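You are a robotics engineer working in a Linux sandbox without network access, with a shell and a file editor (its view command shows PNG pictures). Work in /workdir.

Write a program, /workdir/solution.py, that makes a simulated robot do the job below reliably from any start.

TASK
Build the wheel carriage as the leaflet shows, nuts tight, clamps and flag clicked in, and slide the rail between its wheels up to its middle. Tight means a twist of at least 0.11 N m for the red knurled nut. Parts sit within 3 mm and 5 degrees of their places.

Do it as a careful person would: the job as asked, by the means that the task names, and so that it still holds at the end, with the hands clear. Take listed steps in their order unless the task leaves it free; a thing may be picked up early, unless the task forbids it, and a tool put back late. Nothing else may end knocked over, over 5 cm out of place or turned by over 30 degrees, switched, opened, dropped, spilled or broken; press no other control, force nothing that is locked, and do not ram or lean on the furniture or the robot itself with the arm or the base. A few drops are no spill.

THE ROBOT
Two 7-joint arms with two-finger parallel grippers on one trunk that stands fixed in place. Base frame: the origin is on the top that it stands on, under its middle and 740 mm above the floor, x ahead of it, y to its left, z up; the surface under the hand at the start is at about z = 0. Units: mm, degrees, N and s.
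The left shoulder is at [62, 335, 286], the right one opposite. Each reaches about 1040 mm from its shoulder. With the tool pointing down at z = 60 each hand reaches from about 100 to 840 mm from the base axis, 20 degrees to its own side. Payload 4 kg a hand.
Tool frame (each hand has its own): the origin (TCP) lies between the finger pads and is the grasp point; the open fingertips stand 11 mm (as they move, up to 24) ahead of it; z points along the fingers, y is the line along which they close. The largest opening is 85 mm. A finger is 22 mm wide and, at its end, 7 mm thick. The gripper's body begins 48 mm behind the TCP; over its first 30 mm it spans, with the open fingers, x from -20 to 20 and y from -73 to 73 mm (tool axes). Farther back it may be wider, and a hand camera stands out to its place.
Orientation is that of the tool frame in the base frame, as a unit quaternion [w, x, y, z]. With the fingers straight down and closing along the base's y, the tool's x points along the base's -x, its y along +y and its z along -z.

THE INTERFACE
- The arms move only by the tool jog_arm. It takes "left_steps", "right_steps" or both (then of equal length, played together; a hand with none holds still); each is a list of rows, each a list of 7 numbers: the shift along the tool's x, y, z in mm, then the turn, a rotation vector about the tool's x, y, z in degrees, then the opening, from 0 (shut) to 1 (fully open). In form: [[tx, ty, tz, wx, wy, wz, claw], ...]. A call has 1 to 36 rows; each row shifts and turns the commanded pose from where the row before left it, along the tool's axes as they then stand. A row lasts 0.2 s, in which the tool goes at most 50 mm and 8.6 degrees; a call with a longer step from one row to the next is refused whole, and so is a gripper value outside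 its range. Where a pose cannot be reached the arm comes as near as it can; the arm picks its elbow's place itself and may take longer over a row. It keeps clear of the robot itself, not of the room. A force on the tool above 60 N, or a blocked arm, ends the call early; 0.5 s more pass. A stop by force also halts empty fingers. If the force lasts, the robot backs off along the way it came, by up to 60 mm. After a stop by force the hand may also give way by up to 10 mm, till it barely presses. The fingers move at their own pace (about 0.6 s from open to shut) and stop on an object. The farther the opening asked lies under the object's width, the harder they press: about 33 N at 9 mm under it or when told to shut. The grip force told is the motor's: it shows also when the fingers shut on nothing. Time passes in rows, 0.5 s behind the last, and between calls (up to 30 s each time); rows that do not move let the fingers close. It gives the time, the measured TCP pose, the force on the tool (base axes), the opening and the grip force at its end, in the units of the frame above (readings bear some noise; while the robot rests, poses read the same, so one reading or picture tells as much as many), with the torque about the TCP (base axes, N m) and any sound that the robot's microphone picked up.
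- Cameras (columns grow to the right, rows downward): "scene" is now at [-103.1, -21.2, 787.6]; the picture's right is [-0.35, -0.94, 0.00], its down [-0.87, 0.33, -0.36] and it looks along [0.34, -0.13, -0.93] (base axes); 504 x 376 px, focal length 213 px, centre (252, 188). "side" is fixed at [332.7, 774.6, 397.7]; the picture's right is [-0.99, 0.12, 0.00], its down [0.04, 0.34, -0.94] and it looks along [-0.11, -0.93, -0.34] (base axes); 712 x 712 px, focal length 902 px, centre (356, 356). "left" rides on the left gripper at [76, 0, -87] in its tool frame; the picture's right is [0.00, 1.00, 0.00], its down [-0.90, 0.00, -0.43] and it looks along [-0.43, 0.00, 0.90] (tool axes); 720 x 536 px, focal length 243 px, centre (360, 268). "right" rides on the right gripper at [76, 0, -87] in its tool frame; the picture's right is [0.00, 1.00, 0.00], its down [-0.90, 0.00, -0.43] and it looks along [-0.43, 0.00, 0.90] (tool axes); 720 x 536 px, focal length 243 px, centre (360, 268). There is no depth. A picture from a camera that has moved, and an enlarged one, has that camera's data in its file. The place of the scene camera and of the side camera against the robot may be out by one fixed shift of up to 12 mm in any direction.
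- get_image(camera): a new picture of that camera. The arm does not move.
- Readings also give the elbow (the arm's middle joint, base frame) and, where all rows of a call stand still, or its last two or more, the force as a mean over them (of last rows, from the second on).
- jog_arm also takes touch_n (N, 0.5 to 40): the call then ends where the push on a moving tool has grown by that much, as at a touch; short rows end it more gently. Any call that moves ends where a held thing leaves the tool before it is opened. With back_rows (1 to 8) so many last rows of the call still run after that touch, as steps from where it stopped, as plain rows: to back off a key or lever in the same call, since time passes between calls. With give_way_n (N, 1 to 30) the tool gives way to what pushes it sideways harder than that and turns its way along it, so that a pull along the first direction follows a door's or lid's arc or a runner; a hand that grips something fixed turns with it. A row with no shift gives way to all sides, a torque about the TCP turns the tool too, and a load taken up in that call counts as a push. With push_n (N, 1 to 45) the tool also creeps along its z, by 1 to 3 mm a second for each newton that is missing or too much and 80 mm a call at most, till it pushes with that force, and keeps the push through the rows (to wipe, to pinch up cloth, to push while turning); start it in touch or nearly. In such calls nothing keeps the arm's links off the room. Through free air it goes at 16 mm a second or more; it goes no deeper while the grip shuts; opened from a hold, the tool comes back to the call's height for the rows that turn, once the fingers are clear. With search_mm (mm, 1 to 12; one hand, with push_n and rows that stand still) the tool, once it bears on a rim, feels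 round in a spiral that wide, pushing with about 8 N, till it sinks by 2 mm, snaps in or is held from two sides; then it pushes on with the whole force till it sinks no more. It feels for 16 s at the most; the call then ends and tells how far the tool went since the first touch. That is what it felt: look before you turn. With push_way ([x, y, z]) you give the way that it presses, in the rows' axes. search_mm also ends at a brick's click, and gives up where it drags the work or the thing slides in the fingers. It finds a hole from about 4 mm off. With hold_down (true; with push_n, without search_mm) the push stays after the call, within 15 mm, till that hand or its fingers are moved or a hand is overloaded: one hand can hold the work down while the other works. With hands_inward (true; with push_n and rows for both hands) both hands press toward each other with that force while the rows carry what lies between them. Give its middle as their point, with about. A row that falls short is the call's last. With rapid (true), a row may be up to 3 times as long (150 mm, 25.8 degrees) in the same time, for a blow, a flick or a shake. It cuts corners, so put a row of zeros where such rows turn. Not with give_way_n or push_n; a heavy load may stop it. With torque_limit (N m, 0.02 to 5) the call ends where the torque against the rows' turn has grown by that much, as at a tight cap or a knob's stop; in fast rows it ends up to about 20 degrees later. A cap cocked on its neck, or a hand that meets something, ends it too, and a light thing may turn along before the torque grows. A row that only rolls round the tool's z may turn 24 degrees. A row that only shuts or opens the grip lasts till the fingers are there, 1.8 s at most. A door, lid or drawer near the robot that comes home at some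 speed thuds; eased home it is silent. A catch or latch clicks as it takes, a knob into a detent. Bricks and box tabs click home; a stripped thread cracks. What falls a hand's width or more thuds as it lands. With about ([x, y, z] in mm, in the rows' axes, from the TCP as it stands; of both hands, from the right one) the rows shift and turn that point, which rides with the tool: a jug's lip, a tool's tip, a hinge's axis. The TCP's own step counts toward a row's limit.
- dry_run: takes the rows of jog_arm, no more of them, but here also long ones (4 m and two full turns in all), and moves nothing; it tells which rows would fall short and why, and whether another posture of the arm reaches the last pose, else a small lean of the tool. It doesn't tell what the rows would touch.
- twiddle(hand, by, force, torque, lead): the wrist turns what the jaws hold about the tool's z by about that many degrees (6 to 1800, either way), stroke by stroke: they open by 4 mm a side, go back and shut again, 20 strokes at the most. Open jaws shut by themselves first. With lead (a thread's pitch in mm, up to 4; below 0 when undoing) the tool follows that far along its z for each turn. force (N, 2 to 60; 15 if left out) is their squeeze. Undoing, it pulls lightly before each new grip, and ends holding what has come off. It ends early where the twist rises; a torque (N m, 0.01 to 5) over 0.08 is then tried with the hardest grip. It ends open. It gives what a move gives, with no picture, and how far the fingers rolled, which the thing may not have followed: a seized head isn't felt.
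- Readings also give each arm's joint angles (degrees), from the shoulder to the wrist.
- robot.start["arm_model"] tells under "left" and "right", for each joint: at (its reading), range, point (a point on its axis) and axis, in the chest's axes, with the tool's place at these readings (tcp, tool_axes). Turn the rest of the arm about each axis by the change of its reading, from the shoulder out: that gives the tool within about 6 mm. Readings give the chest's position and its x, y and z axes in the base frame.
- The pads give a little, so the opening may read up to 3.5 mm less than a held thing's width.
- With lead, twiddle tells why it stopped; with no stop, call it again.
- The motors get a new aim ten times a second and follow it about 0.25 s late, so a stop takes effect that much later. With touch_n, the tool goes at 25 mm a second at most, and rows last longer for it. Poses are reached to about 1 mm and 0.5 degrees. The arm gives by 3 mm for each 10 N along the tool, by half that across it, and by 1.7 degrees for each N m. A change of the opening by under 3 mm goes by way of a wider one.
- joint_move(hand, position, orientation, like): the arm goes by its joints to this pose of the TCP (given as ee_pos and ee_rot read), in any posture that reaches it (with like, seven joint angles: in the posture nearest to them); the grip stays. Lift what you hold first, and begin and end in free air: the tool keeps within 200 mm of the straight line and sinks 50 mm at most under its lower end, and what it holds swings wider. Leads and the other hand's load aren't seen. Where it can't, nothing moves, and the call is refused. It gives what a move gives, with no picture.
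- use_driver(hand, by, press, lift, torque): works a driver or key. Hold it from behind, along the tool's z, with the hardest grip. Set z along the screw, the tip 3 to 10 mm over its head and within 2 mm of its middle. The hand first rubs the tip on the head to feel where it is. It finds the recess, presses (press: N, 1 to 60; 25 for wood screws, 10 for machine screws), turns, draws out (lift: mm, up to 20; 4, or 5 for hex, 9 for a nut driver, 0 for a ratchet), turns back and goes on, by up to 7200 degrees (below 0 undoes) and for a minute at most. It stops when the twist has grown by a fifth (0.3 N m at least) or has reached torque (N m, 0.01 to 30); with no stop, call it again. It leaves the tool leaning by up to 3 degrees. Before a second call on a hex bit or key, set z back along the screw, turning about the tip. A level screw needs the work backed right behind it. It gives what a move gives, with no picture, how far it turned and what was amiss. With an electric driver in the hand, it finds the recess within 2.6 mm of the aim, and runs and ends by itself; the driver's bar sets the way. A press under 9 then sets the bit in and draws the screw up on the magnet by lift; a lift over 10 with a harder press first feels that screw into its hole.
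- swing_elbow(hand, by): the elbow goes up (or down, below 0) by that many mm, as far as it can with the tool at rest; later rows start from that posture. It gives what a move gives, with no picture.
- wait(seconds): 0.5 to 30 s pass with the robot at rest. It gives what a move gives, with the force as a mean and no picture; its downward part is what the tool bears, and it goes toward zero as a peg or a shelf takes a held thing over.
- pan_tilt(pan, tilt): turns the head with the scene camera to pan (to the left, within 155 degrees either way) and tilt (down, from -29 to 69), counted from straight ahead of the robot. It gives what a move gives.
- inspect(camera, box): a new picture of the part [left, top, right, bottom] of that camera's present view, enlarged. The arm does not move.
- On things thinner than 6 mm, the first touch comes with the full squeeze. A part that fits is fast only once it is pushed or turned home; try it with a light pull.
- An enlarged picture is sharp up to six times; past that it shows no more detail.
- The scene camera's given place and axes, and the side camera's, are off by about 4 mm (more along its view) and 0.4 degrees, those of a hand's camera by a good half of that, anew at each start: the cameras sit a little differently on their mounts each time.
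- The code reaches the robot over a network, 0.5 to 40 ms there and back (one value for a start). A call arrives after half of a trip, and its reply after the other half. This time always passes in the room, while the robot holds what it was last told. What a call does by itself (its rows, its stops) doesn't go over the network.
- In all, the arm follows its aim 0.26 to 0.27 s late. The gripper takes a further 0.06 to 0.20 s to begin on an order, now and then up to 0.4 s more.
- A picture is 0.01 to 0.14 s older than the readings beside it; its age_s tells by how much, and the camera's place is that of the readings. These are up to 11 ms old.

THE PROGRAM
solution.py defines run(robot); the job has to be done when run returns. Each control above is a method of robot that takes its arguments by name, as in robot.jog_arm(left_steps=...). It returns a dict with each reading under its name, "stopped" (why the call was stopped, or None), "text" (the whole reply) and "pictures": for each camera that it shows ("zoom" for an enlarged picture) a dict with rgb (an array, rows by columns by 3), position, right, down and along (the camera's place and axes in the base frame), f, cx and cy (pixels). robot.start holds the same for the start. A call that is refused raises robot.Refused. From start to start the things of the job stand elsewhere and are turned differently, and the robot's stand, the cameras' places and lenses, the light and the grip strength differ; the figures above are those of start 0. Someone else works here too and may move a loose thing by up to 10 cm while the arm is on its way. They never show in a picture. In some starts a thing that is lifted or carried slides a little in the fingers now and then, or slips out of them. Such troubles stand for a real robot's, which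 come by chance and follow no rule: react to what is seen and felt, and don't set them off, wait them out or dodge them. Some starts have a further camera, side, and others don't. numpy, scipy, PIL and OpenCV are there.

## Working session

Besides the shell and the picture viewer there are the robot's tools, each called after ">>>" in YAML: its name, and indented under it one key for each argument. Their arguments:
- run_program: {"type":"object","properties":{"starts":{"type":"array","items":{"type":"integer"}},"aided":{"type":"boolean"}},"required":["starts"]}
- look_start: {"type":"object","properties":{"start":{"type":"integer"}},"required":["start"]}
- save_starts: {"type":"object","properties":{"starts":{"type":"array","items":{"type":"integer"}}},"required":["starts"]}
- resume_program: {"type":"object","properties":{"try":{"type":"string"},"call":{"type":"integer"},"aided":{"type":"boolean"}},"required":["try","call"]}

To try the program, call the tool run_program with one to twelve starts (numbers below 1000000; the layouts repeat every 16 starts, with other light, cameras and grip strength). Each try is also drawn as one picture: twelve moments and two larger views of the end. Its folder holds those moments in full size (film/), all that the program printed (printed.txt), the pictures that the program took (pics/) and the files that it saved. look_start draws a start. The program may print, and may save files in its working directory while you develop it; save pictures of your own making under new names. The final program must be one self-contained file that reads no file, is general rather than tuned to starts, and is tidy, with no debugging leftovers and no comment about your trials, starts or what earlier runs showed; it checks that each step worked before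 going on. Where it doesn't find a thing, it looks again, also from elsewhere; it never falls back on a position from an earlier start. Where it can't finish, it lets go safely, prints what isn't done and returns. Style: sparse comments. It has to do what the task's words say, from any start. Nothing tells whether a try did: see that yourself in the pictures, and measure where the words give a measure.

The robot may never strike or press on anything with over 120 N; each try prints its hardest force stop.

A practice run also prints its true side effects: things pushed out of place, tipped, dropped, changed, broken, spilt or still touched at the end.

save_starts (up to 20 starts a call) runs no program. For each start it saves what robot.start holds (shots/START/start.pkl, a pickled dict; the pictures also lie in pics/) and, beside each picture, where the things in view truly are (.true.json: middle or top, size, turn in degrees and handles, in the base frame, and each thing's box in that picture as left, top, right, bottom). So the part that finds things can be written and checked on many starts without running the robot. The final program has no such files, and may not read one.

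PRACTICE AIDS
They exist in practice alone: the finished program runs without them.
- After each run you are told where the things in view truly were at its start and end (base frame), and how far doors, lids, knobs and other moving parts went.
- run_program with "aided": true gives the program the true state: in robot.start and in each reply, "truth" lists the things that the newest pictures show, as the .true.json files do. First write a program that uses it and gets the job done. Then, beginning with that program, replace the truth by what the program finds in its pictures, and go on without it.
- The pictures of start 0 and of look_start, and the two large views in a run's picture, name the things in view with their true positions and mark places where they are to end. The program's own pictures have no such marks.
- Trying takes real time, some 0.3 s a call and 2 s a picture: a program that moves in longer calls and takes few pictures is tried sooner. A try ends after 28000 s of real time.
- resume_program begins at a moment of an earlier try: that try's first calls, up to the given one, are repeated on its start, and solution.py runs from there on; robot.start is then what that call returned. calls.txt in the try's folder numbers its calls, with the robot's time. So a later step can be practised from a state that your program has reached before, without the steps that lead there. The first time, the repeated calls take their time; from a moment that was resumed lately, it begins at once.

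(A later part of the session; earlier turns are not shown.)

```bash
cd /workdir; for s in 17 15; do echo "##### $s"; grep -v " go \| lower to\| carriage v\| hold v\| best \| jump \| dry " runs/031_start$s/log.txt | cut -c1-210 | tail -n +12; done
```

```text
##### 17
[79 122s] examine v017 True spacer [393.5  33.6   5. ] tilt 0 yaw 6 sc 2.63
[86 130s] picked v018 hex spacer w 12.1 12.1 hold [ 0.7 -0.  21.7] r [ 0.  0. 90.]
[98 145s] ===== thread round spacer 1 real 166
[101 148s] examine v020 True spacer [234.8 154.7   5. ] tilt 0 yaw 0 sc 2.51
[108 156s] picked v021 round spacer w 12.0 12.0 hold [ 0.7  0.  20.5] r [ 0.   0.3 -0. ]
[120 174s] ===== thread round spacer 2 real 206
[123 177s] examine v023 True spacer [393.  139.9   5. ] tilt 0 yaw 0 sc 2.50
[130 185s] picked v024 round spacer w 11.8 11.8 hold [ 0.1  0.  20. ] r [-0.   0.2  0. ]
[132 190s] DROP round spacer near [-22.   20.9  90. ]
[134 192s] TROUBLE the left arm was stopped on its way: the held thing left the tool
[134 192s] TROUBLE the round spacer slipped out of the fingers
[138 202s] regrip False 6.0
[138 202s] BACK OFF
[143 209s] examine v025 True spacer [341.5 236.9   5. ] tilt 0 yaw 0 sc 2.50
[150 217s] picked v026 round spacer w 12.0 12.0 hold [ 1.4  0.  21.3] r [-0. -0.  0.]
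[162 234s] ===== thread guide wheel 0 real 280
[165 236s] examine v028 True wheel [267.8 217.3   5. ] tilt 0 yaw 0 sc 2.69
[172 246s] picked v029 guide wheel w 23.8 23.8 hold [ 6.  -0.  20.5] r [ 0.  10.9  0. ]
[184 261s] ===== thread guide wheel 1 real 319
[187 264s] examine v031 True wheel [448.  207.8   5. ] tilt 0 yaw 0 sc 2.58
[194 272s] picked v032 guide wheel w 24.1 24.1 hold [-1.  0. 20.] r [ 0.  -0.2  0. ]
[196 274s] DROP guide wheel near [-6.1 42.9 90. ]
[198 277s] TROUBLE the left arm was stopped on its way: the held thing left the tool
[198 277s] TROUBLE the guide wheel slipped out of the fingers
[198 277s] BACK OFF
[203 283s] examine v033 True wheel [201.4 322.4   5. ] tilt 0 yaw 0 sc 2.61
[218 313s] picked v034 guide wheel w 24.2 24.2 hold [ 0.2 -0.  21.2] r [ 0. -0.  0.]
[230 329s] ===== thread guide wheel 2 real 407
[236 336s] examine v037 False flag [ 439.  -186.5    7.7] tilt 90 yaw 108 sc 2.31
[239 341s] scan jig v038 []
[242 343s] scan v039 [1, 1, 0, 3, 2, 0, 3, 1]
[246 355s] scan v040 [1, 1, 0, 3, 2, 0, 3, 1]
[251 362s] scan v041 [1, 1, 0, 3, 2, 0, 3, 1]
[254 365s] scan v042 [1, 1, 1, 3, 2, 0, 3, 1]
[257 368s] examine v043 True wheel [429.4  73.1   5. ] tilt 0 yaw 0 sc 2.29
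[264 376s] picked v044 guide wheel w 24.1 24.1 hold [ 0.4 -0.  20.4] r [-0.   0.1  0. ]
[266 377s] DROP guide wheel near [-17.5  77.3  89.6]
[267 378s] jog_arm heard: thud
[268 380s] TROUBLE the right arm was stopped on its way: the held thing left the tool
[268 380s] TROUBLE the guide wheel slipped out of the fingers
[268 380s] BACK OFF
[273 385s] scan v045 [1, 1, 1, 3, 2, 0, 3, 1]
[276 388s] examine v046 True wheel [398.4  74.6   5. ] tilt 0 yaw 0 sc 2.63
[283 396s] picked v047 guide wheel w 24.1 24.1 hold [-2.2 -0.  20.1] r [ 0. -0. -0.]
[293 407s] caught v048 False []
[302 419s] ===== thread round spacer 0 real 525
[308 425s] examine v051 True spacer [357.5 167.9   6.1] tilt 90 yaw -40 sc 2.14
[315 436s] picked v052 round spacer w 11.9 11.9 hold [ 1.  0. 25.] r [ -0.  -56.6   0. ]
[327 454s] examine v054 True spacer [364.3 199.3   5. ] tilt 0 yaw 0 sc 2.42
[334 461s] picked v055 round spacer w 11.5 11.5 hold [-1.4 -0.  19.9] r [-0.  -0.2 -0. ]
[336 464s] DROP round spacer near [-55.4  15.1  90.1]
[338 467s] TROUBLE the right arm was stopped on its way: the held thing left the tool
[338 467s] TROUBLE the round spacer slipped out of the fingers
[338 467s] BACK OFF
[343 472s] scan jig v056 ['spacer [316.6 122.9   5. ] tilt 0 yaw 0 sc 0.91']
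[351 481s] examine v058 True spacer [315.3 119.8  10. ] tilt 0 yaw 0 sc 2.60
[363 509s] picked v059 round spacer w 11.6 11.6 hold [-1.7  0.  19.8] r [-0.  -0.2  0. ]
[375 523s] ===== thread round spacer 1 real 656
[378 525s] examine v061 True spacer [117.2 138.2   5. ] tilt 0 yaw 0 sc 2.51
[385 533s] picked v062 round spacer w 12.2 12.2 hold [-0.2  0.  20.5] r [ 0.  -0.2  0. ]
[397 548s] ===== thread round spacer 2 real 695
[400 551s] examine v064 True spacer [158.6 256.2   5. ] tilt 0 yaw 0 sc 2.32
[407 560s] picked v065 round spacer w 12.0 12.0 hold [-0.3 -0.  21.8] r [-0.  11.3  0. ]
[419 575s] ===== thread top plate real 737
[422 578s] examine v067 True plate [422.1 -92.6  18. ] tilt 0 yaw -124 sc 2.78
[429 588s] picked v068 top plate w 58.5 58.5 hold [-0.6  0.  16.2] r [   0.3    0.  -180. ]
[431 590s] DROP top plate near [51.1 42.4 95.8]
[433 594s] TROUBLE the right arm was stopped on its way: the held thing left the tool
[433 594s] TROUBLE the top plate slipped out of the fingers
[433 594s] BACK OFF
[440 601s] scan jig v069 ['plate [361.5  -4.9   3. ] tilt 0 yaw 61 sc 0.97']
[443 604s] examine v070 True plate [361.3  -5.5   3. ] tilt 0 yaw -119 sc 2.52
[443 604s] TROUBLE the top plate cannot be reached
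[443 604s] BACK OFF
[448 608s] examine v071 True plate [361.2  -5.3   3. ] tilt 0 yaw -119 sc 2.51
[448 608s] TROUBLE the top plate cannot be reached
[448 608s] BACK OFF
[453 613s] examine v072 True plate [361.2  -5.4   3. ] tilt 0 yaw -119 sc 2.51
[453 613s] TROUBLE the top plate cannot be reached
[453 613s] BACK OFF
[458 618s] examine v073 True plate [361.2  -5.4   3. ] tilt 0 yaw -119 sc 2.51
[458 618s] TROUBLE the top plate cannot be reached
[458 618s] BACK OFF
[463 622s] examine v074 True plate [361.2  -5.4   3. ] tilt 0 yaw -119 sc 2.51
[463 622s] TROUBLE the top plate cannot be reached
[463 622s] BACK OFF
[468 627s] examine v075 True plate [361.1  -5.4   3. ] tilt 0 yaw -120 sc 2.51
[468 627s] TROUBLE the top plate cannot be reached
[468 627s] ===== g real 809
[468 627s] BACK OFF
[470 631s] ===== park real 812
##### 15
[66 108s] examine v017 True spacer [242.1 304.    5. ] tilt 0 yaw 35 sc 2.60
[77 127s] picked v018 hex spacer w 11.8 11.8 hold [ 0.4 -0.  20.1] r [ 0.1  0.1 90. ]
[86 136s] DROP hex spacer low [  0.  -20.9  54.3]
[88 139s] TROUBLE the hex spacer slipped out of the fingers
[93 147s] regrip True 12.1
[95 150s] ===== thread round spacer 1 real 174
[98 153s] examine v020 True spacer [367.5 282.8   5. ] tilt 0 yaw 0 sc 2.33
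[105 161s] picked v021 round spacer w 11.7 11.7 hold [ 0.1  0.  21.1] r [0. 0. 0.]
[115 172s] caught v022 False []
[122 180s] caught v023 False []
[127 186s] caught v023 False []
[134 197s] ===== thread round spacer 2 real 244
[137 199s] examine v024 True spacer [375.1 333.3   5. ] tilt 0 yaw 0 sc 2.50
[144 208s] picked v025 round spacer w 12.4 12.4 hold [ 0.4  0.  23.1] r [  0.  -11.1  -0. ]
[146 210s] DROP round spacer near [-31.5  14.1  87.9]
[148 213s] TROUBLE the right arm was stopped on its way: the held thing left the tool
[148 213s] TROUBLE the round spacer slipped out of the fingers
[148 213s] BACK OFF
[153 217s] scan jig v026 ['spacer [356.4 206.6  10. ] tilt 0 yaw 0 sc 1.01']
[159 223s] examine v028 True spacer [354.2 206.   21. ] tilt 0 yaw 0 sc 2.85
[166 244s] picked v029 round spacer w 12.0 12.0 hold [-0.1 -0.  23.5] r [-0.  11.5 -0. ]
[176 254s] caught v030 False []
[185 267s] ===== thread guide wheel 0 real 347
[188 269s] examine v032 True wheel [461.6 191.8   5. ] tilt 0 yaw 0 sc 2.72
[195 277s] picked v033 guide wheel w 24.0 24.0 hold [ 1.5 -0.  20.7] r [-0.   0.2  0. ]
[215 299s] ===== thread guide wheel 1 real 401
[218 302s] examine v035 True wheel [419.8 296.8   5. ] tilt 0 yaw 0 sc 2.57
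[225 310s] picked v036 guide wheel w 23.8 23.8 hold [-6.7  0.  20. ] r [  0.  -11.2  -0. ]
[237 325s] ===== thread guide wheel 2 real 437
[240 329s] examine v038 True wheel [537.5 264.4   5. ] tilt 0 yaw 0 sc 2.62
[249 345s] picked v039 guide wheel w 24.1 24.1 hold [-3.5  0.  22.1] r [-0.  -0.2 -0. ]
[261 360s] ===== thread round spacer 0 real 486
[266 366s] examine v041 True spacer [374.4  -1.4   5. ] tilt 0 yaw 0 sc 2.48
[273 374s] picked v042 round spacer w 11.7 11.7 hold [ 0.3 -0.  20.5] r [-0.  -0.1  0. ]
[279 380s] DROP round spacer low [  0.3 -21.2  77.4]
[281 383s] TROUBLE the round spacer slipped out of the fingers
[286 391s] regrip True 11.7
[288 393s] ===== thread round spacer 1 real 527
[291 396s] examine v044 True spacer [586.  276.6   5. ] tilt 0 yaw 0 sc 2.42
[298 404s] picked v045 round spacer w 11.5 11.5 hold [-0.5  0.  20.3] r [ 0.   0.3 -0. ]
[310 418s] ===== thread round spacer 2 real 567
[313 422s] examine v047 True spacer [581.3 375.1   5. ] tilt 0 yaw 0 sc 2.46
[320 430s] picked v048 round spacer w 11.8 11.8 hold [-0.5 -0.  21.9] r [-0.  -0.1 -0. ]
[332 444s] ===== thread top plate real 610
[335 446s] examine v050 True plate [257.9  53.9  18. ] tilt 0 yaw -156 sc 2.75
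[342 455s] picked v051 top plate w 58.1 58.1 hold [-0.3 -0.  13.6] r [  -0.3    0.  -180. ]
[344 457s] DROP top plate near [27.9  9.9 98.4]
[346 460s] TROUBLE the left arm was stopped on its way: the held thing left the tool
[346 460s] TROUBLE the top plate slipped out of the fingers
[346 460s] BACK OFF
[351 464s] scan jig v052 ['plate [234.8 169.1   3. ] tilt 0 yaw 77 sc 0.90']
[354 467s] examine v053 True plate [234.4 168.9   3. ] tilt 0 yaw 77 sc 2.37
[354 467s] TROUBLE the top plate cannot be reached
[354 467s] BACK OFF
[359 471s] examine v054 True plate [235.7 169.6  18. ] tilt 0 yaw 78 sc 2.39
[366 486s] TROUBLE the fingers did not close on the top plate as they should
[366 486s] BACK OFF
[371 494s] examine v056 True plate [216.6 177.9   3. ] tilt 0 yaw 78 sc 2.52
[378 503s] picked v057 top plate w 58.3 58.3 hold [ 1.   0.  23.4] r [ -52.1   -0.  -172.3]
[389 523s] caught v058 False []
[398 536s] ===== screw_on 0 real 754
[401 539s] examine v060 False nut [215.3 152.9   6. ] tilt 0 yaw 0 sc 0.91
[404 541s] scan v061 [1, 0, 0, 3, 2, 0, 0, 1]
[407 544s] examine v062 True nut [164.4 193.7   6. ] tilt 0 yaw 0 sc 2.47
[422 571s] picked v063 red knurled nut w 17.5 17.5 hold [ 0.7  0.  20.5] r [ 0.  -0.3  0. ]
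[424 572s] DROP red knurled nut near [ 26.7 -44.7  88.5]
[426 576s] TROUBLE the right arm was stopped on its way: the held thing left the tool
[426 576s] TROUBLE the red knurled nut slipped out of the fingers
[426 576s] BACK OFF
[431 580s] scan jig v064 []
[434 582s] scan v065 [1, 0, 0, 2, 2, 0, 0, 1]
[437 585s] scan v066 [1, 0, 0, 2, 2, 0, 0, 1]
[442 591s] scan v067 [1, 0, 0, 2, 2, 0, 0, 1]
[445 594s] scan v068 [1, 0, 0, 3, 2, 0, 0, 1]
[448 596s] examine v069 True nut [168.4 162.9   6. ] tilt 0 yaw 0 sc 2.55
[455 604s] picked v070 red knurled nut w 17.6 17.6 hold [ 0.9  0.  20.1] r [ 0.   0.2 -0. ]
[470 620s] ===== screw_on 1 real 865
[473 622s] examine v073 True nut [122.5 124.4   6. ] tilt 0 yaw 0 sc 2.61
[480 630s] picked v074 red knurled nut w 17.5 17.5 hold [-0.5 -0.  19.8] r [-0.   0.1 -0. ]
[486 636s] DROP red knurled nut low [22.  20.9 67. ]
[488 639s] TROUBLE the red knurled nut slipped out of the fingers
[493 645s] regrip True 17.5
[498 650s] ===== screw_on 2 real 914
[503 657s] examine v077 True nut [112.1 370.7   6. ] tilt 180 yaw 60 sc 2.25
[503 657s] TROUBLE the red knurled nut cannot be reached
[503 657s] BACK OFF
[512 676s] examine v079 True nut [113.7 370.8   4.7] tilt 172 yaw -24 sc 2.41
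[522 697s] TROUBLE the red knurled nut is not between the fingers
[522 697s] BACK OFF
[524 703s] examine v080 False nut [113.7 370.8   4.7] tilt 172 yaw -24 sc 2.41
[527 707s] scan v081 [1, 0, 0, 1, 2, 0, 0, 1]
[527 707s] examine v081 False nut [114.7 372.8   6. ] tilt 0 yaw 0 sc 0.74
[530 712s] scan jig v082 []
[533 714s] scan v083 [1, 0, 0, 1, 2, 0, 0, 1]
[536 717s] scan v084 [1, 0, 0, 0, 2, 0, 0, 1]
[541 723s] scan v085 [1, 0, 0, 0, 2, 0, 0, 1]
[544 726s] scan v086 [1, 0, 0, 0, 2, 0, 0, 1]
[547 729s] scan v087 [1, 0, 0, 0, 2, 0, 0, 1]
[550 732s] scan v088 [1, 0, 0, 0, 2, 0, 0, 1]
[553 735s] scan jig v089 []
[556 737s] scan v090 [1, 0, 0, 0, 2, 0, 0, 1]
[561 743s] scan v091 [1, 0, 0, 0, 2, 0, 0, 1]
[564 746s] scan v092 [1, 0, 0, 1, 2, 0, 0, 1]
[567 749s] scan v093 [1, 0, 0, 0, 2, 0, 0, 1]
[572 755s] scan v094 [1, 0, 0, 0, 2, 0, 0, 1]
[575 758s] scan v095 [1, 0, 0, 0, 2, 0, 0, 1]
[581 762s] scan v096 [1, 0, 0, 0, 2, 0, 0, 1]
[584 766s] scan jig v097 []
[587 772s] scan v098 [1, 0, 0, 0, 2, 0, 0, 1]
[590 775s] scan v099 [1, 0, 0, 0, 2, 0, 0, 1]
[593 778s] scan v100 [1, 0, 0, 0, 2, 0, 0, 1]
[596 780s] scan v101 [1, 0, 0, 0, 2, 0, 0, 1]
[603 794s] scan v102 [1, 0, 0, 0, 2, 0, 0, 1]
[607 804s] scan v103 [1, 0, 0, 0, 2, 0, 0, 1]
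[607 804s] TROUBLE no red knurled nut is to be found
[607 804s] BACK OFF
[612 808s] scan jig v104 []
[615 810s] scan v105 [1, 0, 0, 0, 2, 0, 0, 1]
[618 813s] scan v106 [1, 0, 0, 0, 2, 0, 0, 1]
[623 819s] scan v107 [1, 0, 0, 0, 2, 0, 0, 1]
[626 822s] scan v108 [1, 0, 0, 1, 2, 0, 0, 1]
[626 822s] examine v108 False nut [114.5 371.9   6. ] tilt 0 yaw 0 sc 0.73
[635 833s] scan v109 [1, 0, 0, 1, 2, 0, 0, 1]
[637 837s] examine v109 False nut [113.9 372.1   6. ] tilt 0 yaw 0 sc 0.72
[640 841s] scan v110 [1, 0, 0, 0, 2, 0, 0, 1]
[643 843s] scan v111 [1, 0, 0, 0, 2, 0, 0, 1]
[650 854s] scan jig v112 []
[653 856s] scan v113 [1, 0, 0, 0, 2, 0, 0, 1]
[656 859s] scan v114 [1, 0, 0, 0, 2, 0, 0, 1]
[659 862s] scan v115 [1, 0, 0, 1, 2, 0, 0, 1]
[659 862s] examine v115 False nut [113.2 372.    6. ] tilt 0 yaw 0 sc 0.83
[662 867s] scan v116 [1, 0, 0, 0, 2, 0, 0, 1]
[665 870s] scan v117 [1, 0, 0, 0, 2, 0, 0, 1]
[668 872s] scan v118 [1, 0, 0, 0, 2, 0, 0, 1]
[671 876s] scan v119 [1, 0, 0, 0, 2, 0, 0, 1]
[674 881s] scan jig v120 []
[679 888s] scan v121 [1, 0, 0, 0, 2, 0, 0, 1]
[682 891s] scan v122 [1, 0, 0, 0, 2, 0, 0, 1]
[685 894s] scan v123 [1, 0, 0, 0, 2, 0, 0, 1]
[688 897s] scan v124 [1, 0, 0, 0, 2, 0, 0, 1]
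[692 906s] scan v125 [1, 0, 0, 0, 2, 0, 0, 1]
[698 920s] scan v126 [1, 0, 0, 0, 2, 0, 0, 1]
[698 920s] TROUBLE no red knurled nut is to be found
[698 920s] BACK OFF
[703 924s] scan jig v127 []
[706 926s] scan v128 [1, 0, 0, 0, 2, 0, 0, 1]
[709 929s] scan v129 [1, 0, 0, 0, 2, 0, 0, 1]
[712 932s] scan v130 [1, 0, 0, 0, 2, 0, 0, 1]
[717 939s] scan v131 [1, 0, 0, 1, 2, 0, 0, 1]
[717 939s] examine v131 False nut [114.7 371.5   6. ] tilt 0 yaw 0 sc 0.75
[726 950s] scan v132 [1, 0, 0, 1, 2, 0, 0, 1]
[728 954s] examine v132 False nut [113.9 372.    6. ] tilt 0 yaw 0 sc 0.73
[731 958s] scan v133 [1, 0, 0, 0, 2, 0, 0, 1]
[734 960s] scan v134 [1, 0, 0, 0, 2, 0, 0, 1]
[741 971s] scan jig v135 []
[744 973s] scan v136 [1, 0, 0, 0, 2, 0, 0, 1]
[747 976s] scan v137 [1, 0, 0, 1, 2, 0, 0, 1]
[747 976s] examine v137 False nut [115.3 367.2   6. ] tilt 0 yaw 0 sc 0.57
[750 980s] scan v138 [1, 0, 0, 1, 2, 0, 0, 1]
[755 986s] scan v139 [1, 0, 0, 0, 2, 0, 0, 1]
[758 989s] scan v140 [1, 0, 0, 0, 2, 0, 0, 1]
[761 991s] scan v141 [1, 0, 0, 0, 2, 0, 0, 1]
[764 996s] scan v142 [1, 0, 0, 0, 2, 0, 0, 1]
[767 1000s] scan jig v143 []
[770 1004s] scan v144 [1, 0, 0, 0, 2, 0, 0, 1]
[775 1011s] scan v145 [1, 0, 0, 0, 2, 0, 0, 1]
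[778 1013s] scan v146 [1, 0, 0, 0, 2, 0, 0, 1]
[781 1016s] scan v147 [1, 0, 0, 0, 2, 0, 0, 1]
[788 1030s] scan v148 [1, 0, 0, 0, 2, 0, 0, 1]
[792 1040s] scan v149 [1, 0, 0, 0, 2, 0, 0, 1]
[792 1040s] TROUBLE no red knurled nut is to be found
[792 1040s] BACK OFF
[797 1044s] scan jig v150 []
[800 1046s] scan v151 [1, 0, 0, 0, 2, 0, 0, 1]
[803 1049s] scan v152 [1, 0, 0, 0, 2, 0, 0, 1]
[808 1055s] scan v153 [1, 0, 0, 0, 2, 0, 0, 1]
[811 1058s] scan v154 [1, 0, 0, 1, 2, 0, 0, 1]
[811 1058s] examine v154 False nut [114.9 371.2   6. ] tilt 0 yaw 0 sc 0.73
[820 1070s] scan v155 [1, 0, 0, 1, 2, 0, 0, 1]
[822 1073s] examine v155 False nut [114.6 372.8   6. ] tilt 0 yaw 0 sc 0.74
[825 1077s] scan v156 [1, 0, 0, 0, 2, 0, 0, 1]
[828 1080s] scan v157 [1, 0, 0, 0, 2, 0, 0, 1]
[835 1091s] scan jig v158 []
[838 1093s] scan v159 [1, 0, 0, 0, 2, 0, 0, 1]
[841 1095s] scan v160 [1, 0, 0, 1, 2, 0, 0, 1]
[841 1095s] examine v160 False nut [115.1 367.1   6. ] tilt 0 yaw 0 sc 0.56
[844 1100s] scan v161 [1, 0, 0, 1, 2, 0, 0, 1]
[849 1106s] scan v162 [1, 0, 0, 0, 2, 0, 0, 1]
[852 1109s] scan v163 [1, 0, 0, 0, 2, 0, 0, 1]
[855 1111s] scan v164 [1, 0, 0, 0, 2, 0, 0, 1]
[858 1116s] scan v165 [1, 0, 0, 0, 2, 0, 0, 1]
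[861 1120s] scan jig v166 []
[864 1124s] scan v167 [1, 0, 0, 0, 2, 0, 0, 1]
[869 1131s] scan v168 [1, 0, 0, 0, 2, 0, 0, 1]
[872 1133s] scan v169 [1, 0, 0, 0, 2, 0, 0, 1]
[875 1136s] scan v170 [1, 0, 0, 0, 2, 0, 0, 1]
[882 1150s] scan v171 [1, 0, 0, 0, 2, 0, 0, 1]
[886 1160s] scan v172 [1, 0, 0, 0, 2, 0, 0, 1]
[886 1160s] TROUBLE no red knurled nut is to be found
[886 1160s] ===== g real 1346
[886 1160s] BACK OFF
[888 1162s] ===== park real 1347
```

```bash
cd /workdir && for s in 0 3; do echo "##### $s"; grep -v " go \| lower to\| carriage v\| hold v\| best \| jump \| dry \|BACK OFF\|left the tool" runs/031_start$s/log.txt | cut -c1-170 | tail -n +12 | awk '/ scan v/{n++; if(n>2) next} !/ scan v/{n=0} {print}' | head -150; done
```

```text
##### 0
[79 134s] examine v017 True spacer [136.6 152.6   5. ] tilt 0 yaw 44 sc 2.65
[98 172s] picked v018 hex spacer w 11.9 11.9 hold [-1.2 -0.  21.2] r [ 0.1  0.1 90. ]
[104 178s] DROP hex spacer low [ -0.1 -20.8  74. ]
[106 181s] TROUBLE the hex spacer slipped out of the fingers
[110 189s] regrip False 9.0
[115 196s] scan jig v020 ['spacer [223.3   8.7  21. ] tilt 0 yaw 24 sc 0.94']
[121 202s] examine v022 True spacer [223.3   8.9  22.4] tilt 0 yaw 24 sc 2.28
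[130 218s] picked v023 hex spacer w 11.8 11.8 hold [ 0.6  0.  21. ] r [-0.1 -0.1 90. ]
[142 232s] ===== thread round spacer 1 real 247
[145 235s] examine v025 True spacer [ 221.1 -101.     5. ] tilt 0 yaw 0 sc 2.56
[152 243s] picked v026 round spacer w 11.6 11.6 hold [ 0.1  0.  20.6] r [-0.  -0.2 -0. ]
[164 259s] ===== thread round spacer 2 real 284
[167 262s] examine v028 True spacer [150.4 101.    5. ] tilt 0 yaw 0 sc 2.50
[174 270s] picked v029 round spacer w 12.1 12.1 hold [ 0.1 -0.  19.8] r [ 0.  -0.1  0. ]
[183 280s] DROP round spacer low [-22.   20.9  58. ]
[185 283s] TROUBLE the round spacer slipped out of the fingers
[190 291s] regrip True 12.0
[192 294s] ===== thread guide wheel 0 real 333
[195 297s] examine v031 True wheel [202.9 129.5   5. ] tilt 0 yaw 0 sc 2.64
[202 305s] picked v032 guide wheel w 23.8 23.8 hold [ 0.2  0.  21.1] r [ 0.  -0.1 -0. ]
[211 314s] DROP guide wheel low [ -0.  -20.9  59.5]
[213 317s] TROUBLE the guide wheel slipped out of the fingers
[218 325s] regrip True 23.9
[220 327s] ===== thread guide wheel 1 real 380
[225 333s] examine v034 True wheel [301.7 149.5   5. ] tilt 0 yaw 0 sc 2.61
[232 342s] picked v035 guide wheel w 23.9 23.9 hold [ 0.2 -0.  20.1] r [-0. -0.  0.]
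[238 347s] DROP guide wheel low [22.2 20.9 74. ]
[240 350s] TROUBLE the guide wheel slipped out of the fingers
[245 359s] regrip True 23.8
[247 361s] ===== thread guide wheel 2 real 419
[250 364s] examine v037 True wheel [196.9 192.3   5. ] tilt 0 yaw 0 sc 2.63
[257 372s] picked v038 guide wheel w 24.1 24.1 hold [-0.4  0.  20.9] r [ 0.  -0.1 -0. ]
[267 383s] caught v039 False []
[276 396s] ===== thread round spacer 0 real 471
[279 399s] examine v041 True spacer [ 104.8 -145.3    5. ] tilt 0 yaw 0 sc 2.42
[295 433s] picked v042 round spacer w 11.5 11.5 hold [ 0.5  0.  20.4] r [-0.  -0.2 -0. ]
[309 451s] ===== thread round spacer 1 real 536
[312 454s] examine v044 True spacer [ 368.  -171.2    5. ] tilt 0 yaw 0 sc 2.38
[319 462s] picked v045 round spacer w 11.9 11.9 hold [ 0.  -0.  22.6] r [ 0.  -0.2  0. ]
[328 471s] DROP round spacer low [22.  20.9 61.9]
[330 474s] TROUBLE the round spacer slipped out of the fingers
[335 481s] regrip True 12.2
[337 483s] ===== thread round spacer 2 real 576
[340 486s] examine v047 True spacer [297.8 271.1   5. ] tilt 0 yaw 0 sc 2.35
[347 495s] picked v048 round spacer w 11.8 11.8 hold [-1.7 -0.  21.2] r [-0.   0.1 -0. ]
[353 500s] DROP round spacer low [-22.3  21.6  77.5]
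[355 503s] TROUBLE the round spacer slipped out of the fingers
[360 511s] regrip True 11.9
[362 513s] ===== thread top plate real 614
[365 516s] examine v050 True plate [ 267.7 -190.5   18. ] tilt 0 yaw -87 sc 2.66
[372 526s] picked v051 top plate w 58.2 58.2 hold [-0.3 -0.  14.1] r [-0.  -0.1 -0. ]
[374 528s] DROP top plate near [33.2  3.6 97.9]
[376 532s] TROUBLE the top plate slipped out of the fingers
[381 536s] scan jig v052 ['plate [264.8 -76.7   3. ] tilt 0 yaw -109 sc 0.93']
[384 538s] examine v053 True plate [263.5 -76.6  18. ] tilt 0 yaw -109 sc 2.47
[391 550s] picked v054 top plate w 57.9 57.9 hold [-0.9  0.  14.3] r [-0.  -0.2 -0. ]
[403 565s] ===== screw_on 0 real 698
[406 569s] examine v056 True nut [153.8 -45.3   6. ] tilt 0 yaw 0 sc 2.55
[413 577s] picked v057 red knurled nut w 17.9 17.9 hold [ 0.4  0.  20.3] r [ 0.  -0.2  0. ]
[419 582s] DROP red knurled nut low [ -0.  -20.9  70.5]
[421 585s] TROUBLE the red knurled nut slipped out of the fingers
[426 592s] regrip True 17.6
[431 596s] ===== screw_on 1 real 748
[434 598s] examine v060 True nut [133.5 -90.9   6. ] tilt 0 yaw 0 sc 2.58
[441 606s] picked v061 red knurled nut w 18.1 18.1 hold [-0.2  0.  21. ] r [-0.   0.1  0. ]
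[443 608s] DROP red knurled nut near [37.5 -5.8 88. ]
[445 611s] TROUBLE the red knurled nut slipped out of the fingers
[450 616s] scan jig v062 []
[453 618s] scan v063 [1, 0, 0, 1, 2, 0, 0, 1]
[456 620s] scan v064 [1, 0, 0, 1, 2, 0, 0, 1]
[465 628s] examine v067 True nut [ 275.  -146.7    6. ] tilt 0 yaw 0 sc 2.32
[472 640s] picked v068 red knurled nut w 17.8 17.8 hold [-7.7 -0.  22.7] r [  0.  -33.7   0. ]
[481 651s] TROUBLE the carriage is not in its place in the jig
[492 664s] examine v071 False nut [ 385.2 -131.6    6. ] tilt 0 yaw -120 sc 2.32
[495 666s] scan v072 [1, 0, 0, 1, 2, 0, 0, 1]
[498 668s] scan jig v073 []
[501 670s] scan v074 [1, 0, 0, 2, 2, 0, 0, 1]
[504 673s] examine v075 False nut [ 385.6 -132.5    6. ] tilt 0 yaw 0 sc 0.63
[507 676s] scan v076 [1, 0, 0, 1, 2, 0, 0, 1]
[510 679s] scan v077 [1, 0, 0, 1, 2, 0, 0, 1]
[524 694s] scan jig v081 []
[527 696s] scan v082 [1, 0, 0, 1, 2, 0, 0, 1]
[530 699s] examine v083 True nut [ 160.7 -204.1    6. ] tilt 0 yaw 0 sc 2.58
[537 708s] picked v084 red knurled nut w 17.6 17.6 hold [ 0.1  0.  20.1] r [ 0.   0.2 -0. ]
[552 723s] ===== screw_on 2 real 918
[555 725s] scan jig v087 []
[558 727s] scan v088 [1, 0, 0, 0, 2, 0, 0, 1]
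[561 730s] scan v089 [1, 0, 0, 0, 2, 0, 0, 1]
[577 745s] examine v093 True nut [ 385.5 -131.6    6.2] tilt 6 yaw 0 sc 2.07
[584 757s] picked v094 red knurled nut w 18.5 18.5 hold [-0.3 -0.  21.2] r [ 0.   0.1 -0. ]
[593 766s] DROP red knurled nut low [-22.   20.9  61. ]
[594 767s] TROUBLE the red knurled nut slipped out of the fingers
[599 773s] regrip True 18.1
[603 776s] TROUBLE the nut did not stay on its bolt
[608 782s] scan jig v097 ['nut [268.4  42.5  58. ] tilt 0 yaw 0 sc 0.82']
[614 792s] examine v099 True nut [266.8  41.5  61. ] tilt 90 yaw 72 sc 2.24
[624 816s] picked v100 red knurled nut w 17.8 17.8 hold [ 5.   0.  20.7] r [  0.  -33.9  -0. ]
[638 832s] examine v102 True nut [ 386. -131.    6.] tilt 0 yaw 0 sc 2.51
[645 840s] picked v103 red knurled nut w 17.6 17.6 hold [-0.4  0.  20.6] r [-0.  -0.2  0. ]
[660 856s] ===== click_in sensor flag (0, 18.56) real 1044
[666 867s] examine v107 True flag [ 291.5 -271.6   21.4] tilt 0 yaw 93 sc 2.33
[675 882s] picked v108 sensor flag w 12.2 12.2 hold [ 1.  -0.  18.7] r [0.  0.2 0. ]
[685 894s] jog_arm the left tool went since the first touch: [-0.3, 0.2, -0.7] | heard: snap | stopped in row 3 (left hand): it sank and bears again, or is held from two 
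[688 898s] ===== click_in belt clamp (29, -14) real 1087
[694 905s] examine v111 True clamp [ 254.5 -256.5   16. ] tilt 0 yaw 92 sc 2.68
[701 914s] picked v112 belt clamp w 13.3 13.3 hold [-1.4  0.  30.2] r [-8.7 -8.7 89.7]
[711 928s] jog_arm the left tool went since the first touch: [0.0, -1.3, 0.7] | heard: snap | stopped in row 3 (left hand): it sank and bears again, or is held from two s
[714 932s] ===== click_in belt clamp (-29, -14) real 1139
[720 942s] examine v115 True clamp [ 256.4 -291.6   16.4] tilt 0 yaw 92 sc 2.63
[729 960s] picked v116 belt clamp w 20.1 20.1 hold [-0.3 -0.  30.3] r [  0.  -11.3   0. ]
[731 962s] DROP belt clamp near [ 68.   -6.1 110.4]
[732 964s] jog_arm heard: thud
[733 965s] TROUBLE the belt clamp slipped out of the fingers
[741 975s] scan jig v117 []
[744 978s] scan v118 [1, 0, 0, 0, 1, 0, 0, 0]
[750 985s] examine v120 True clamp [200.1 -80.3   6.6] tilt 90 yaw 20 sc 2.40
[763 999s] picked v121 belt clamp w 20.0 20.0 hold [-1.  -0.  25.2] r [  0.  -56.3  -0. ]
[790 1035s] examine v124 True clamp [ 385.1 -165.     9.7] tilt 0 yaw 151 sc 2.71
[798 1052s] picked v125 belt clamp w 20.0 20.0 hold [ 0.7 -0.  30.7] r [-0.  11.1  0. ]
[814 1083s] jog_arm the left tool went since the first touch: [-0.5, 4.1, -4.7] | heard: snap | stopped in row 3 (left hand): it sank and bears again, or is held from two
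[817 1087s] ===== fit_rail real 1288
[820 1089s] examine v127 True rail [391.   26.8  10. ] tilt 0 yaw 85 sc 2.35
[827 1098s] picked v128 slotted rail w 19.9 19.9 hold [63.6 -0.  15.8] r [ 0.   0.3 -0. ]
[848 1134s] see rail v131 [ 2.3  0.2 29.5] [ 0.  -0.5  0.3] [0.51, 0.51, 0.51] C-jig [-0.7  0.3] 0.0
[879 1191s] see rail v134 [ 0.6  0.2 29.7] [ 0.  -1.3  0.6] [0.5, 0.5, 0.5] C-jig [-1.   0.1] 0.7
[879 1191s] ===== g real 1483
[881 1194s] ===== park real 1484
##### 3
[63 93s] examine v018 True spacer [282.4  63.5   5. ] tilt 0 yaw -3 sc 2.59
[68 101s] TROUBLE the hex spacer is not between the fingers
[73 108s] examine v020 False spacer [282.4  63.5   5. ] tilt 0 yaw -3 sc 2.59
[76 110s] scan v021 [1, 1, 3, 3, 2, 1, 5, 1]
[79 113s] examine v022 True spacer [240.5 132.4   5. ] tilt 0 yaw 23 sc 2.68
[86 121s] picked v023 hex spacer w 12.0 12.0 hold [ 0.9  0.  20.4] r [ 0.2  0.2 90. ]
[104 121s] TROUBLE the hex spacer cannot be brought to its place
[105 125s] jog_arm right hand out of reach, approached as far as the arm can: row 7 (row 7: the arm would meet the other arm; short by 3.0 mm and 0.0 degrees)
[115 134s] examine v025 True spacer [284.2  28.1   5. ] tilt 0 yaw 16 sc 2.66
[122 142s] picked v026 hex spacer w 12.0 12.0 hold [-0.3 -0.  21.2] r [-0. -0. 90.]
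[134 159s] ===== thread round spacer 1 real 202
[137 162s] examine v028 True spacer [ 270.7 -165.8    5. ] tilt 0 yaw 0 sc 2.65
[144 174s] picked v029 round spacer w 12.0 12.0 hold [-1.2  0.  21.5] r [-0.  0.  0.]
[145 174s] DROP round spacer near [-46.2  26.2  96.7]
[146 175s] jog_arm heard: thud
[147 176s] TROUBLE the round spacer slipped out of the fingers
[152 181s] scan jig v030 []
[155 183s] scan v031 [1, 1, 3, 3, 2, 0, 4, 1]
[158 186s] scan v032 [1, 1, 3, 3, 2, 0, 4, 1]
[175 208s] scan jig v037 []
[178 210s] scan v038 [1, 1, 3, 3, 2, 0, 4, 1]
[181 214s] examine v039 True spacer [ 247.2 -320.4    5. ] tilt 0 yaw 0 sc 2.52
[194 238s] picked v040 round spacer w 12.1 12.1 hold [-0.3  0.  22.6] r [ 0.  -0.2 -0. ]
[201 246s] caught v041 False []
[210 259s] ===== thread round spacer 2 real 328
[213 261s] scan jig v043 []
[216 265s] scan v044 [1, 1, 3, 3, 2, 0, 3, 1]
[219 268s] scan v045 [1, 1, 3, 3, 2, 0, 3, 1]
[236 293s] scan jig v050 []
[239 295s] scan v051 [1, 1, 3, 3, 2, 0, 3, 1]
[242 298s] examine v052 True spacer [ 314.2 -404.1    5. ] tilt 0 yaw 0 sc 2.29
[253 318s] picked v053 round spacer w 12.3 12.3 hold [-1.3  0.  19.5] r [ 0.   0.2 -0. ]
[262 327s] DROP round spacer low [-22.   20.9  61. ]
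[264 330s] TROUBLE the round spacer slipped out of the fingers
[269 339s] regrip True 12.1
[271 342s] ===== thread guide wheel 0 real 433
[274 344s] examine v055 True wheel [ 171.  -201.6    5. ] tilt 0 yaw 0 sc 2.61
[285 368s] picked v056 guide wheel w 23.7 23.7 hold [ 0.9 -0.  19.1] r [ 0.  -0.1  0. ]
[297 383s] ===== thread guide wheel 1 real 484
[300 386s] examine v058 True wheel [266.7 -96.    5. ] tilt 0 yaw 0 sc 2.63
[307 394s] picked v059 guide wheel w 24.0 24.0 hold [ 0.5 -0.  18.8] r [-0.  -0.4  0. ]
[316 403s] DROP guide wheel low [22.  20.9 59.5]
[318 406s] TROUBLE the guide wheel slipped out of the fingers
[323 414s] regrip True 23.9
[325 416s] ===== thread guide wheel 2 real 528
[328 420s] examine v061 True wheel [128.6 -89.3   5. ] tilt 0 yaw 0 sc 2.59
[335 428s] picked v062 guide wheel w 24.1 24.1 hold [-0.1 -0.  21.3] r [ 0.  -0.5  0. ]
[347 443s] ===== thread round spacer 0 real 567
[350 445s] scan jig v064 []
[353 449s] scan v065 [1, 1, 0, 3, 2, 0, 2, 1]
[356 452s] scan v066 [1, 1, 0, 3, 2, 0, 2, 1]
[373 476s] scan jig v071 []
[376 478s] scan v072 [1, 1, 0, 3, 2, 0, 2, 1]
[379 481s] examine v073 True spacer [244.5 -48.9   5. ] tilt 0 yaw 0 sc 2.46
[386 489s] picked v074 round spacer w 12.2 12.2 hold [ 0.9 -0.  20.2] r [ 0.  -0.1 -0. ]
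[398 504s] ===== thread round spacer 1 real 652
[401 506s] scan jig v076 []
[404 511s] scan v077 [1, 1, 0, 3, 2, 0, 1, 1]
[407 514s] scan v078 [1, 1, 0, 3, 2, 0, 1, 1]
[422 534s] scan jig v083 []
[425 537s] scan v084 [1, 1, 0, 3, 2, 0, 1, 1]
[428 540s] examine v085 True spacer [370.9 -31.    5. ] tilt 0 yaw 0 sc 2.49
[435 548s] picked v086 round spacer w 11.7 11.7 hold [ 0.5  0.  20.5] r [0. 0. 0.]
[447 563s] ===== thread round spacer 2 real 733
[450 565s] scan jig v088 []
[453 567s] scan v089 [1, 1, 0, 3, 2, 0, 0, 1]
[456 570s] scan v090 [1, 1, 0, 3, 2, 0, 0, 1]
[471 587s] scan jig v095 []
[474 590s] scan v096 [1, 1, 0, 3, 2, 0, 0, 1]
[477 592s] scan v097 [1, 1, 0, 3, 2, 0, 0, 1]
[495 615s] scan jig v103 []
[509 637s] scan v104 [1, 1, 0, 3, 2, 0, 0, 1]
[514 654s] scan v105 [1, 1, 0, 3, 2, 0, 0, 1]
[528 670s] TROUBLE no round spacer is to be found
[533 674s] scan jig v110 []
[536 677s] scan v111 [1, 1, 0, 3, 2, 0, 0, 1]
[539 680s] scan v112 [1, 1, 0, 3, 2, 0, 0, 1]
[558 705s] scan jig v117 []
[561 707s] scan v118 [1, 1, 0, 3, 2, 0, 0, 1]
[564 710s] scan v119 [1, 1, 0, 3, 2, 0, 0, 1]
[590 744s] scan jig v125 []
[595 751s] scan v126 [1, 1, 0, 3, 2, 0, 0, 1]
[598 754s] scan v127 [1, 1, 0, 3, 2, 0, 0, 1]
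[610 767s] TROUBLE no round spacer is to be found
[615 771s] scan jig v132 []
[618 774s] scan v133 [1, 1, 0, 3, 2, 0, 0, 1]
[621 776s] scan v134 [1, 1, 0, 3, 2, 0, 0, 1]
[640 801s] scan jig v139 []
[643 803s] scan v140 [1, 1, 0, 3, 2, 0, 0, 1]
[646 806s] scan v141 [1, 1, 0, 3, 2, 0, 0, 1]
[672 840s] scan jig v147 []
[677 847s] scan v148 [1, 1, 0, 3, 2, 0, 0, 1]
[680 850s] scan v149 [1, 1, 0, 3, 2, 0, 0, 1]
[692 862s] TROUBLE no round spacer is to be found
[697 866s] scan jig v154 []
[700 869s] scan v155 [1, 1, 0, 3, 2, 0, 0, 1]
[703 872s] scan v156 [1, 1, 0, 3, 2, 0, 0, 1]
[722 896s] scan jig v161 []
[725 898s] scan v162 [1, 1, 0, 3, 2, 0, 0, 1]
[728 901s] scan v163 [1, 1, 0, 3, 2, 0, 0, 1]
[754 935s] scan jig v169 []
[759 942s] scan v170 [1, 1, 0, 3, 2, 0, 0, 1]
[762 945s] scan v171 [1, 1, 0, 3, 2, 0, 0, 1]
[774 958s] TROUBLE no round spacer is to be found
[779 962s] scan jig v176 []
[782 964s] scan v177 [1, 1, 0, 3, 2, 0, 0, 1]
[785 967s] scan v178 [1, 1, 0, 3, 2, 0, 0, 1]
[804 992s] scan jig v183 []
[807 994s] scan v184 [1, 1, 0, 3, 2, 0, 0, 1]
[810 997s] scan v185 [1, 1, 0, 3, 2, 0, 0, 1]
[836 1031s] scan jig v191 []
[841 1038s] scan v192 [1, 1, 0, 3, 2, 0, 0, 1]
[844 1042s] scan v193 [1, 1, 0, 3, 2, 0, 0, 1]
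[856 1054s] TROUBLE no round spacer is to be found
[861 1058s] scan jig v198 []
[864 1060s] scan v199 [1, 1, 0, 3, 2, 0, 0, 1]
[867 1063s] scan v200 [1, 1, 0, 3, 2, 0, 0, 1]
[886 1088s] scan jig v205 []
[889 1090s] scan v206 [1, 1, 0, 3, 2, 0, 0, 1]
[892 1093s] scan v207 [1, 1, 0, 3, 2, 0, 0, 1]
[918 1127s] scan jig v213 []
[923 1134s] scan v214 [1, 1, 0, 3, 2, 0, 0, 1]
[926 1138s] scan v215 [1, 1, 0, 3, 2, 0, 0, 1]
[938 1150s] TROUBLE no round spacer is to be found
[938 1150s] ===== g real 1285
[940 1152s] ===== park real 1286
```

```bash
cd /workdir && for r in 026_start54 029_start65 029_start79; do echo "## $r"; grep -B6 "slipped" runs/$r/log.txt | cut -c1-190; done
```

```text
## 026_start54
[82 125s] lower to 13.0 f7: +2.9 side [ 0.6 -0.8] F [-0.2 -1.3  3.2] 
[84 128s] ===== thread round spacer 1 real 111
[86 131s] go left [ 432.  -255.2   95. ] yaw -150 swing 0 True off [-0.1 -1.1  0.3] J [ 52  68 -24  33  23  82  85]
[87 131s] examine v020 True spacer [ 431.1 -253.9    5. ] tilt 0 yaw 0 sc 2.52
[90 132s] go left [ 431.1 -253.9   72.5] yaw -150 swing 0 True off [ 0.7 -1.2  0.8] J [ 51  69 -24  35  23  79  85]
[90 132s] best left price 1.7 [ 431.1 -253.9   25.5] yaw -150 swing 0 open 25.7 of 68
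[94 138s] TROUBLE the round spacer slipped out of the fingers
## 029_start65
[130 183s] go left [394.3 139.8  72.5] yaw -60 swing 0 True off [-0.5  0.7  1.2] J [ 19  32 -15 116  14  33  17]
[130 183s] best left price 1.8 [394.3 139.8  25.5] yaw -60 swing 0 open 25.7 of 132
[134 189s] picked v025 round spacer w 11.9 11.9 hold [-0.6  0.  21.7] r [-0.  -0.2 -0. ]
[136 192s] jog_arm stopped in row 9 (left hand): the held thing left the tool; the commanded pose is now the measured one
[136 192s] TROUBLE the left arm was stopped on its way: stopped in row 9 (left hand): the held thing left the tool; the commanded pose is now the measured one
[136 192s] BACK OFF
[137 193s] TROUBLE the round spacer slipped out of the fingers
--
[204 270s] go left [449.1 208.2  72.1] yaw -60 swing 0 True off [-0.6 -1.3 -0.1] J [  7  34 -15 112  15  36  28]
[204 270s] best left price 0.2 [449.1 208.2  25.1] yaw -60 swing 0 open 38 of 44
[208 276s] picked v034 guide wheel w 24.0 24.0 hold [-0.3  0.  20.6] r [0.  0.1 0. ]
[210 278s] jog_arm stopped in row 10 (left hand): the held thing left the tool; the commanded pose is now the measured one
[210 278s] TROUBLE the left arm was stopped on its way: stopped in row 10 (left hand): the held thing left the tool; the commanded pose is now the measured one
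[210 278s] BACK OFF
[211 280s] TROUBLE the guide wheel slipped out of the fingers
--
[225 306s] go right [202.6 322.6  72.1] yaw 0 swing 0 True off [-0.8  0.6  0.6] J [ 74  63 -10  46   9  72 -82]
[225 306s] best right price 2.9 [202.6 322.6  25.1] yaw 0 swing 0 open 38 of 89
[229 313s] picked v036 guide wheel w 24.0 24.0 hold [-1.6 -0.  20.3] r [0.  0.1 0. ]
[231 316s] jog_arm heard: thud | stopped in row 15 (right hand): the held thing left the tool; the commanded pose is now the measured one
[231 316s] TROUBLE the right arm was stopped on its way: stopped in row 15 (right hand): the held thing left the tool; the commanded pose is now the measured one
[231 316s] BACK OFF
[232 317s] TROUBLE the guide wheel slipped out of the fingers
## 029_start79
[79 114s] best right price 0.0 [306.3 202.2  41.9] yaw 135 swing 0 open None of 5
[81 116s] hold v019 moved [ 0.  -0.1  0. ] 0.0deg w 12.1 shares [0.71] pres 0.93
[81 116s] carriage v019 [-0.3  0.1] -0.2deg [1.0]
[82 118s] lower to 67.0 f6: +-0.3 side [-1.1 -0.1] F [-0.7 -0.1 -0.4] 
[83 119s] lower to 67.0 f6: +0.0 side [-1.   0.1] F [-0.2  0.2 -0.6] 
[85 121s] lower to 58.0 f6: +0.1 side [-0.1 -0.1] F [-0.1 -0.4 -0.5] 
[86 124s] TROUBLE the hex spacer slipped out of the fingers
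```

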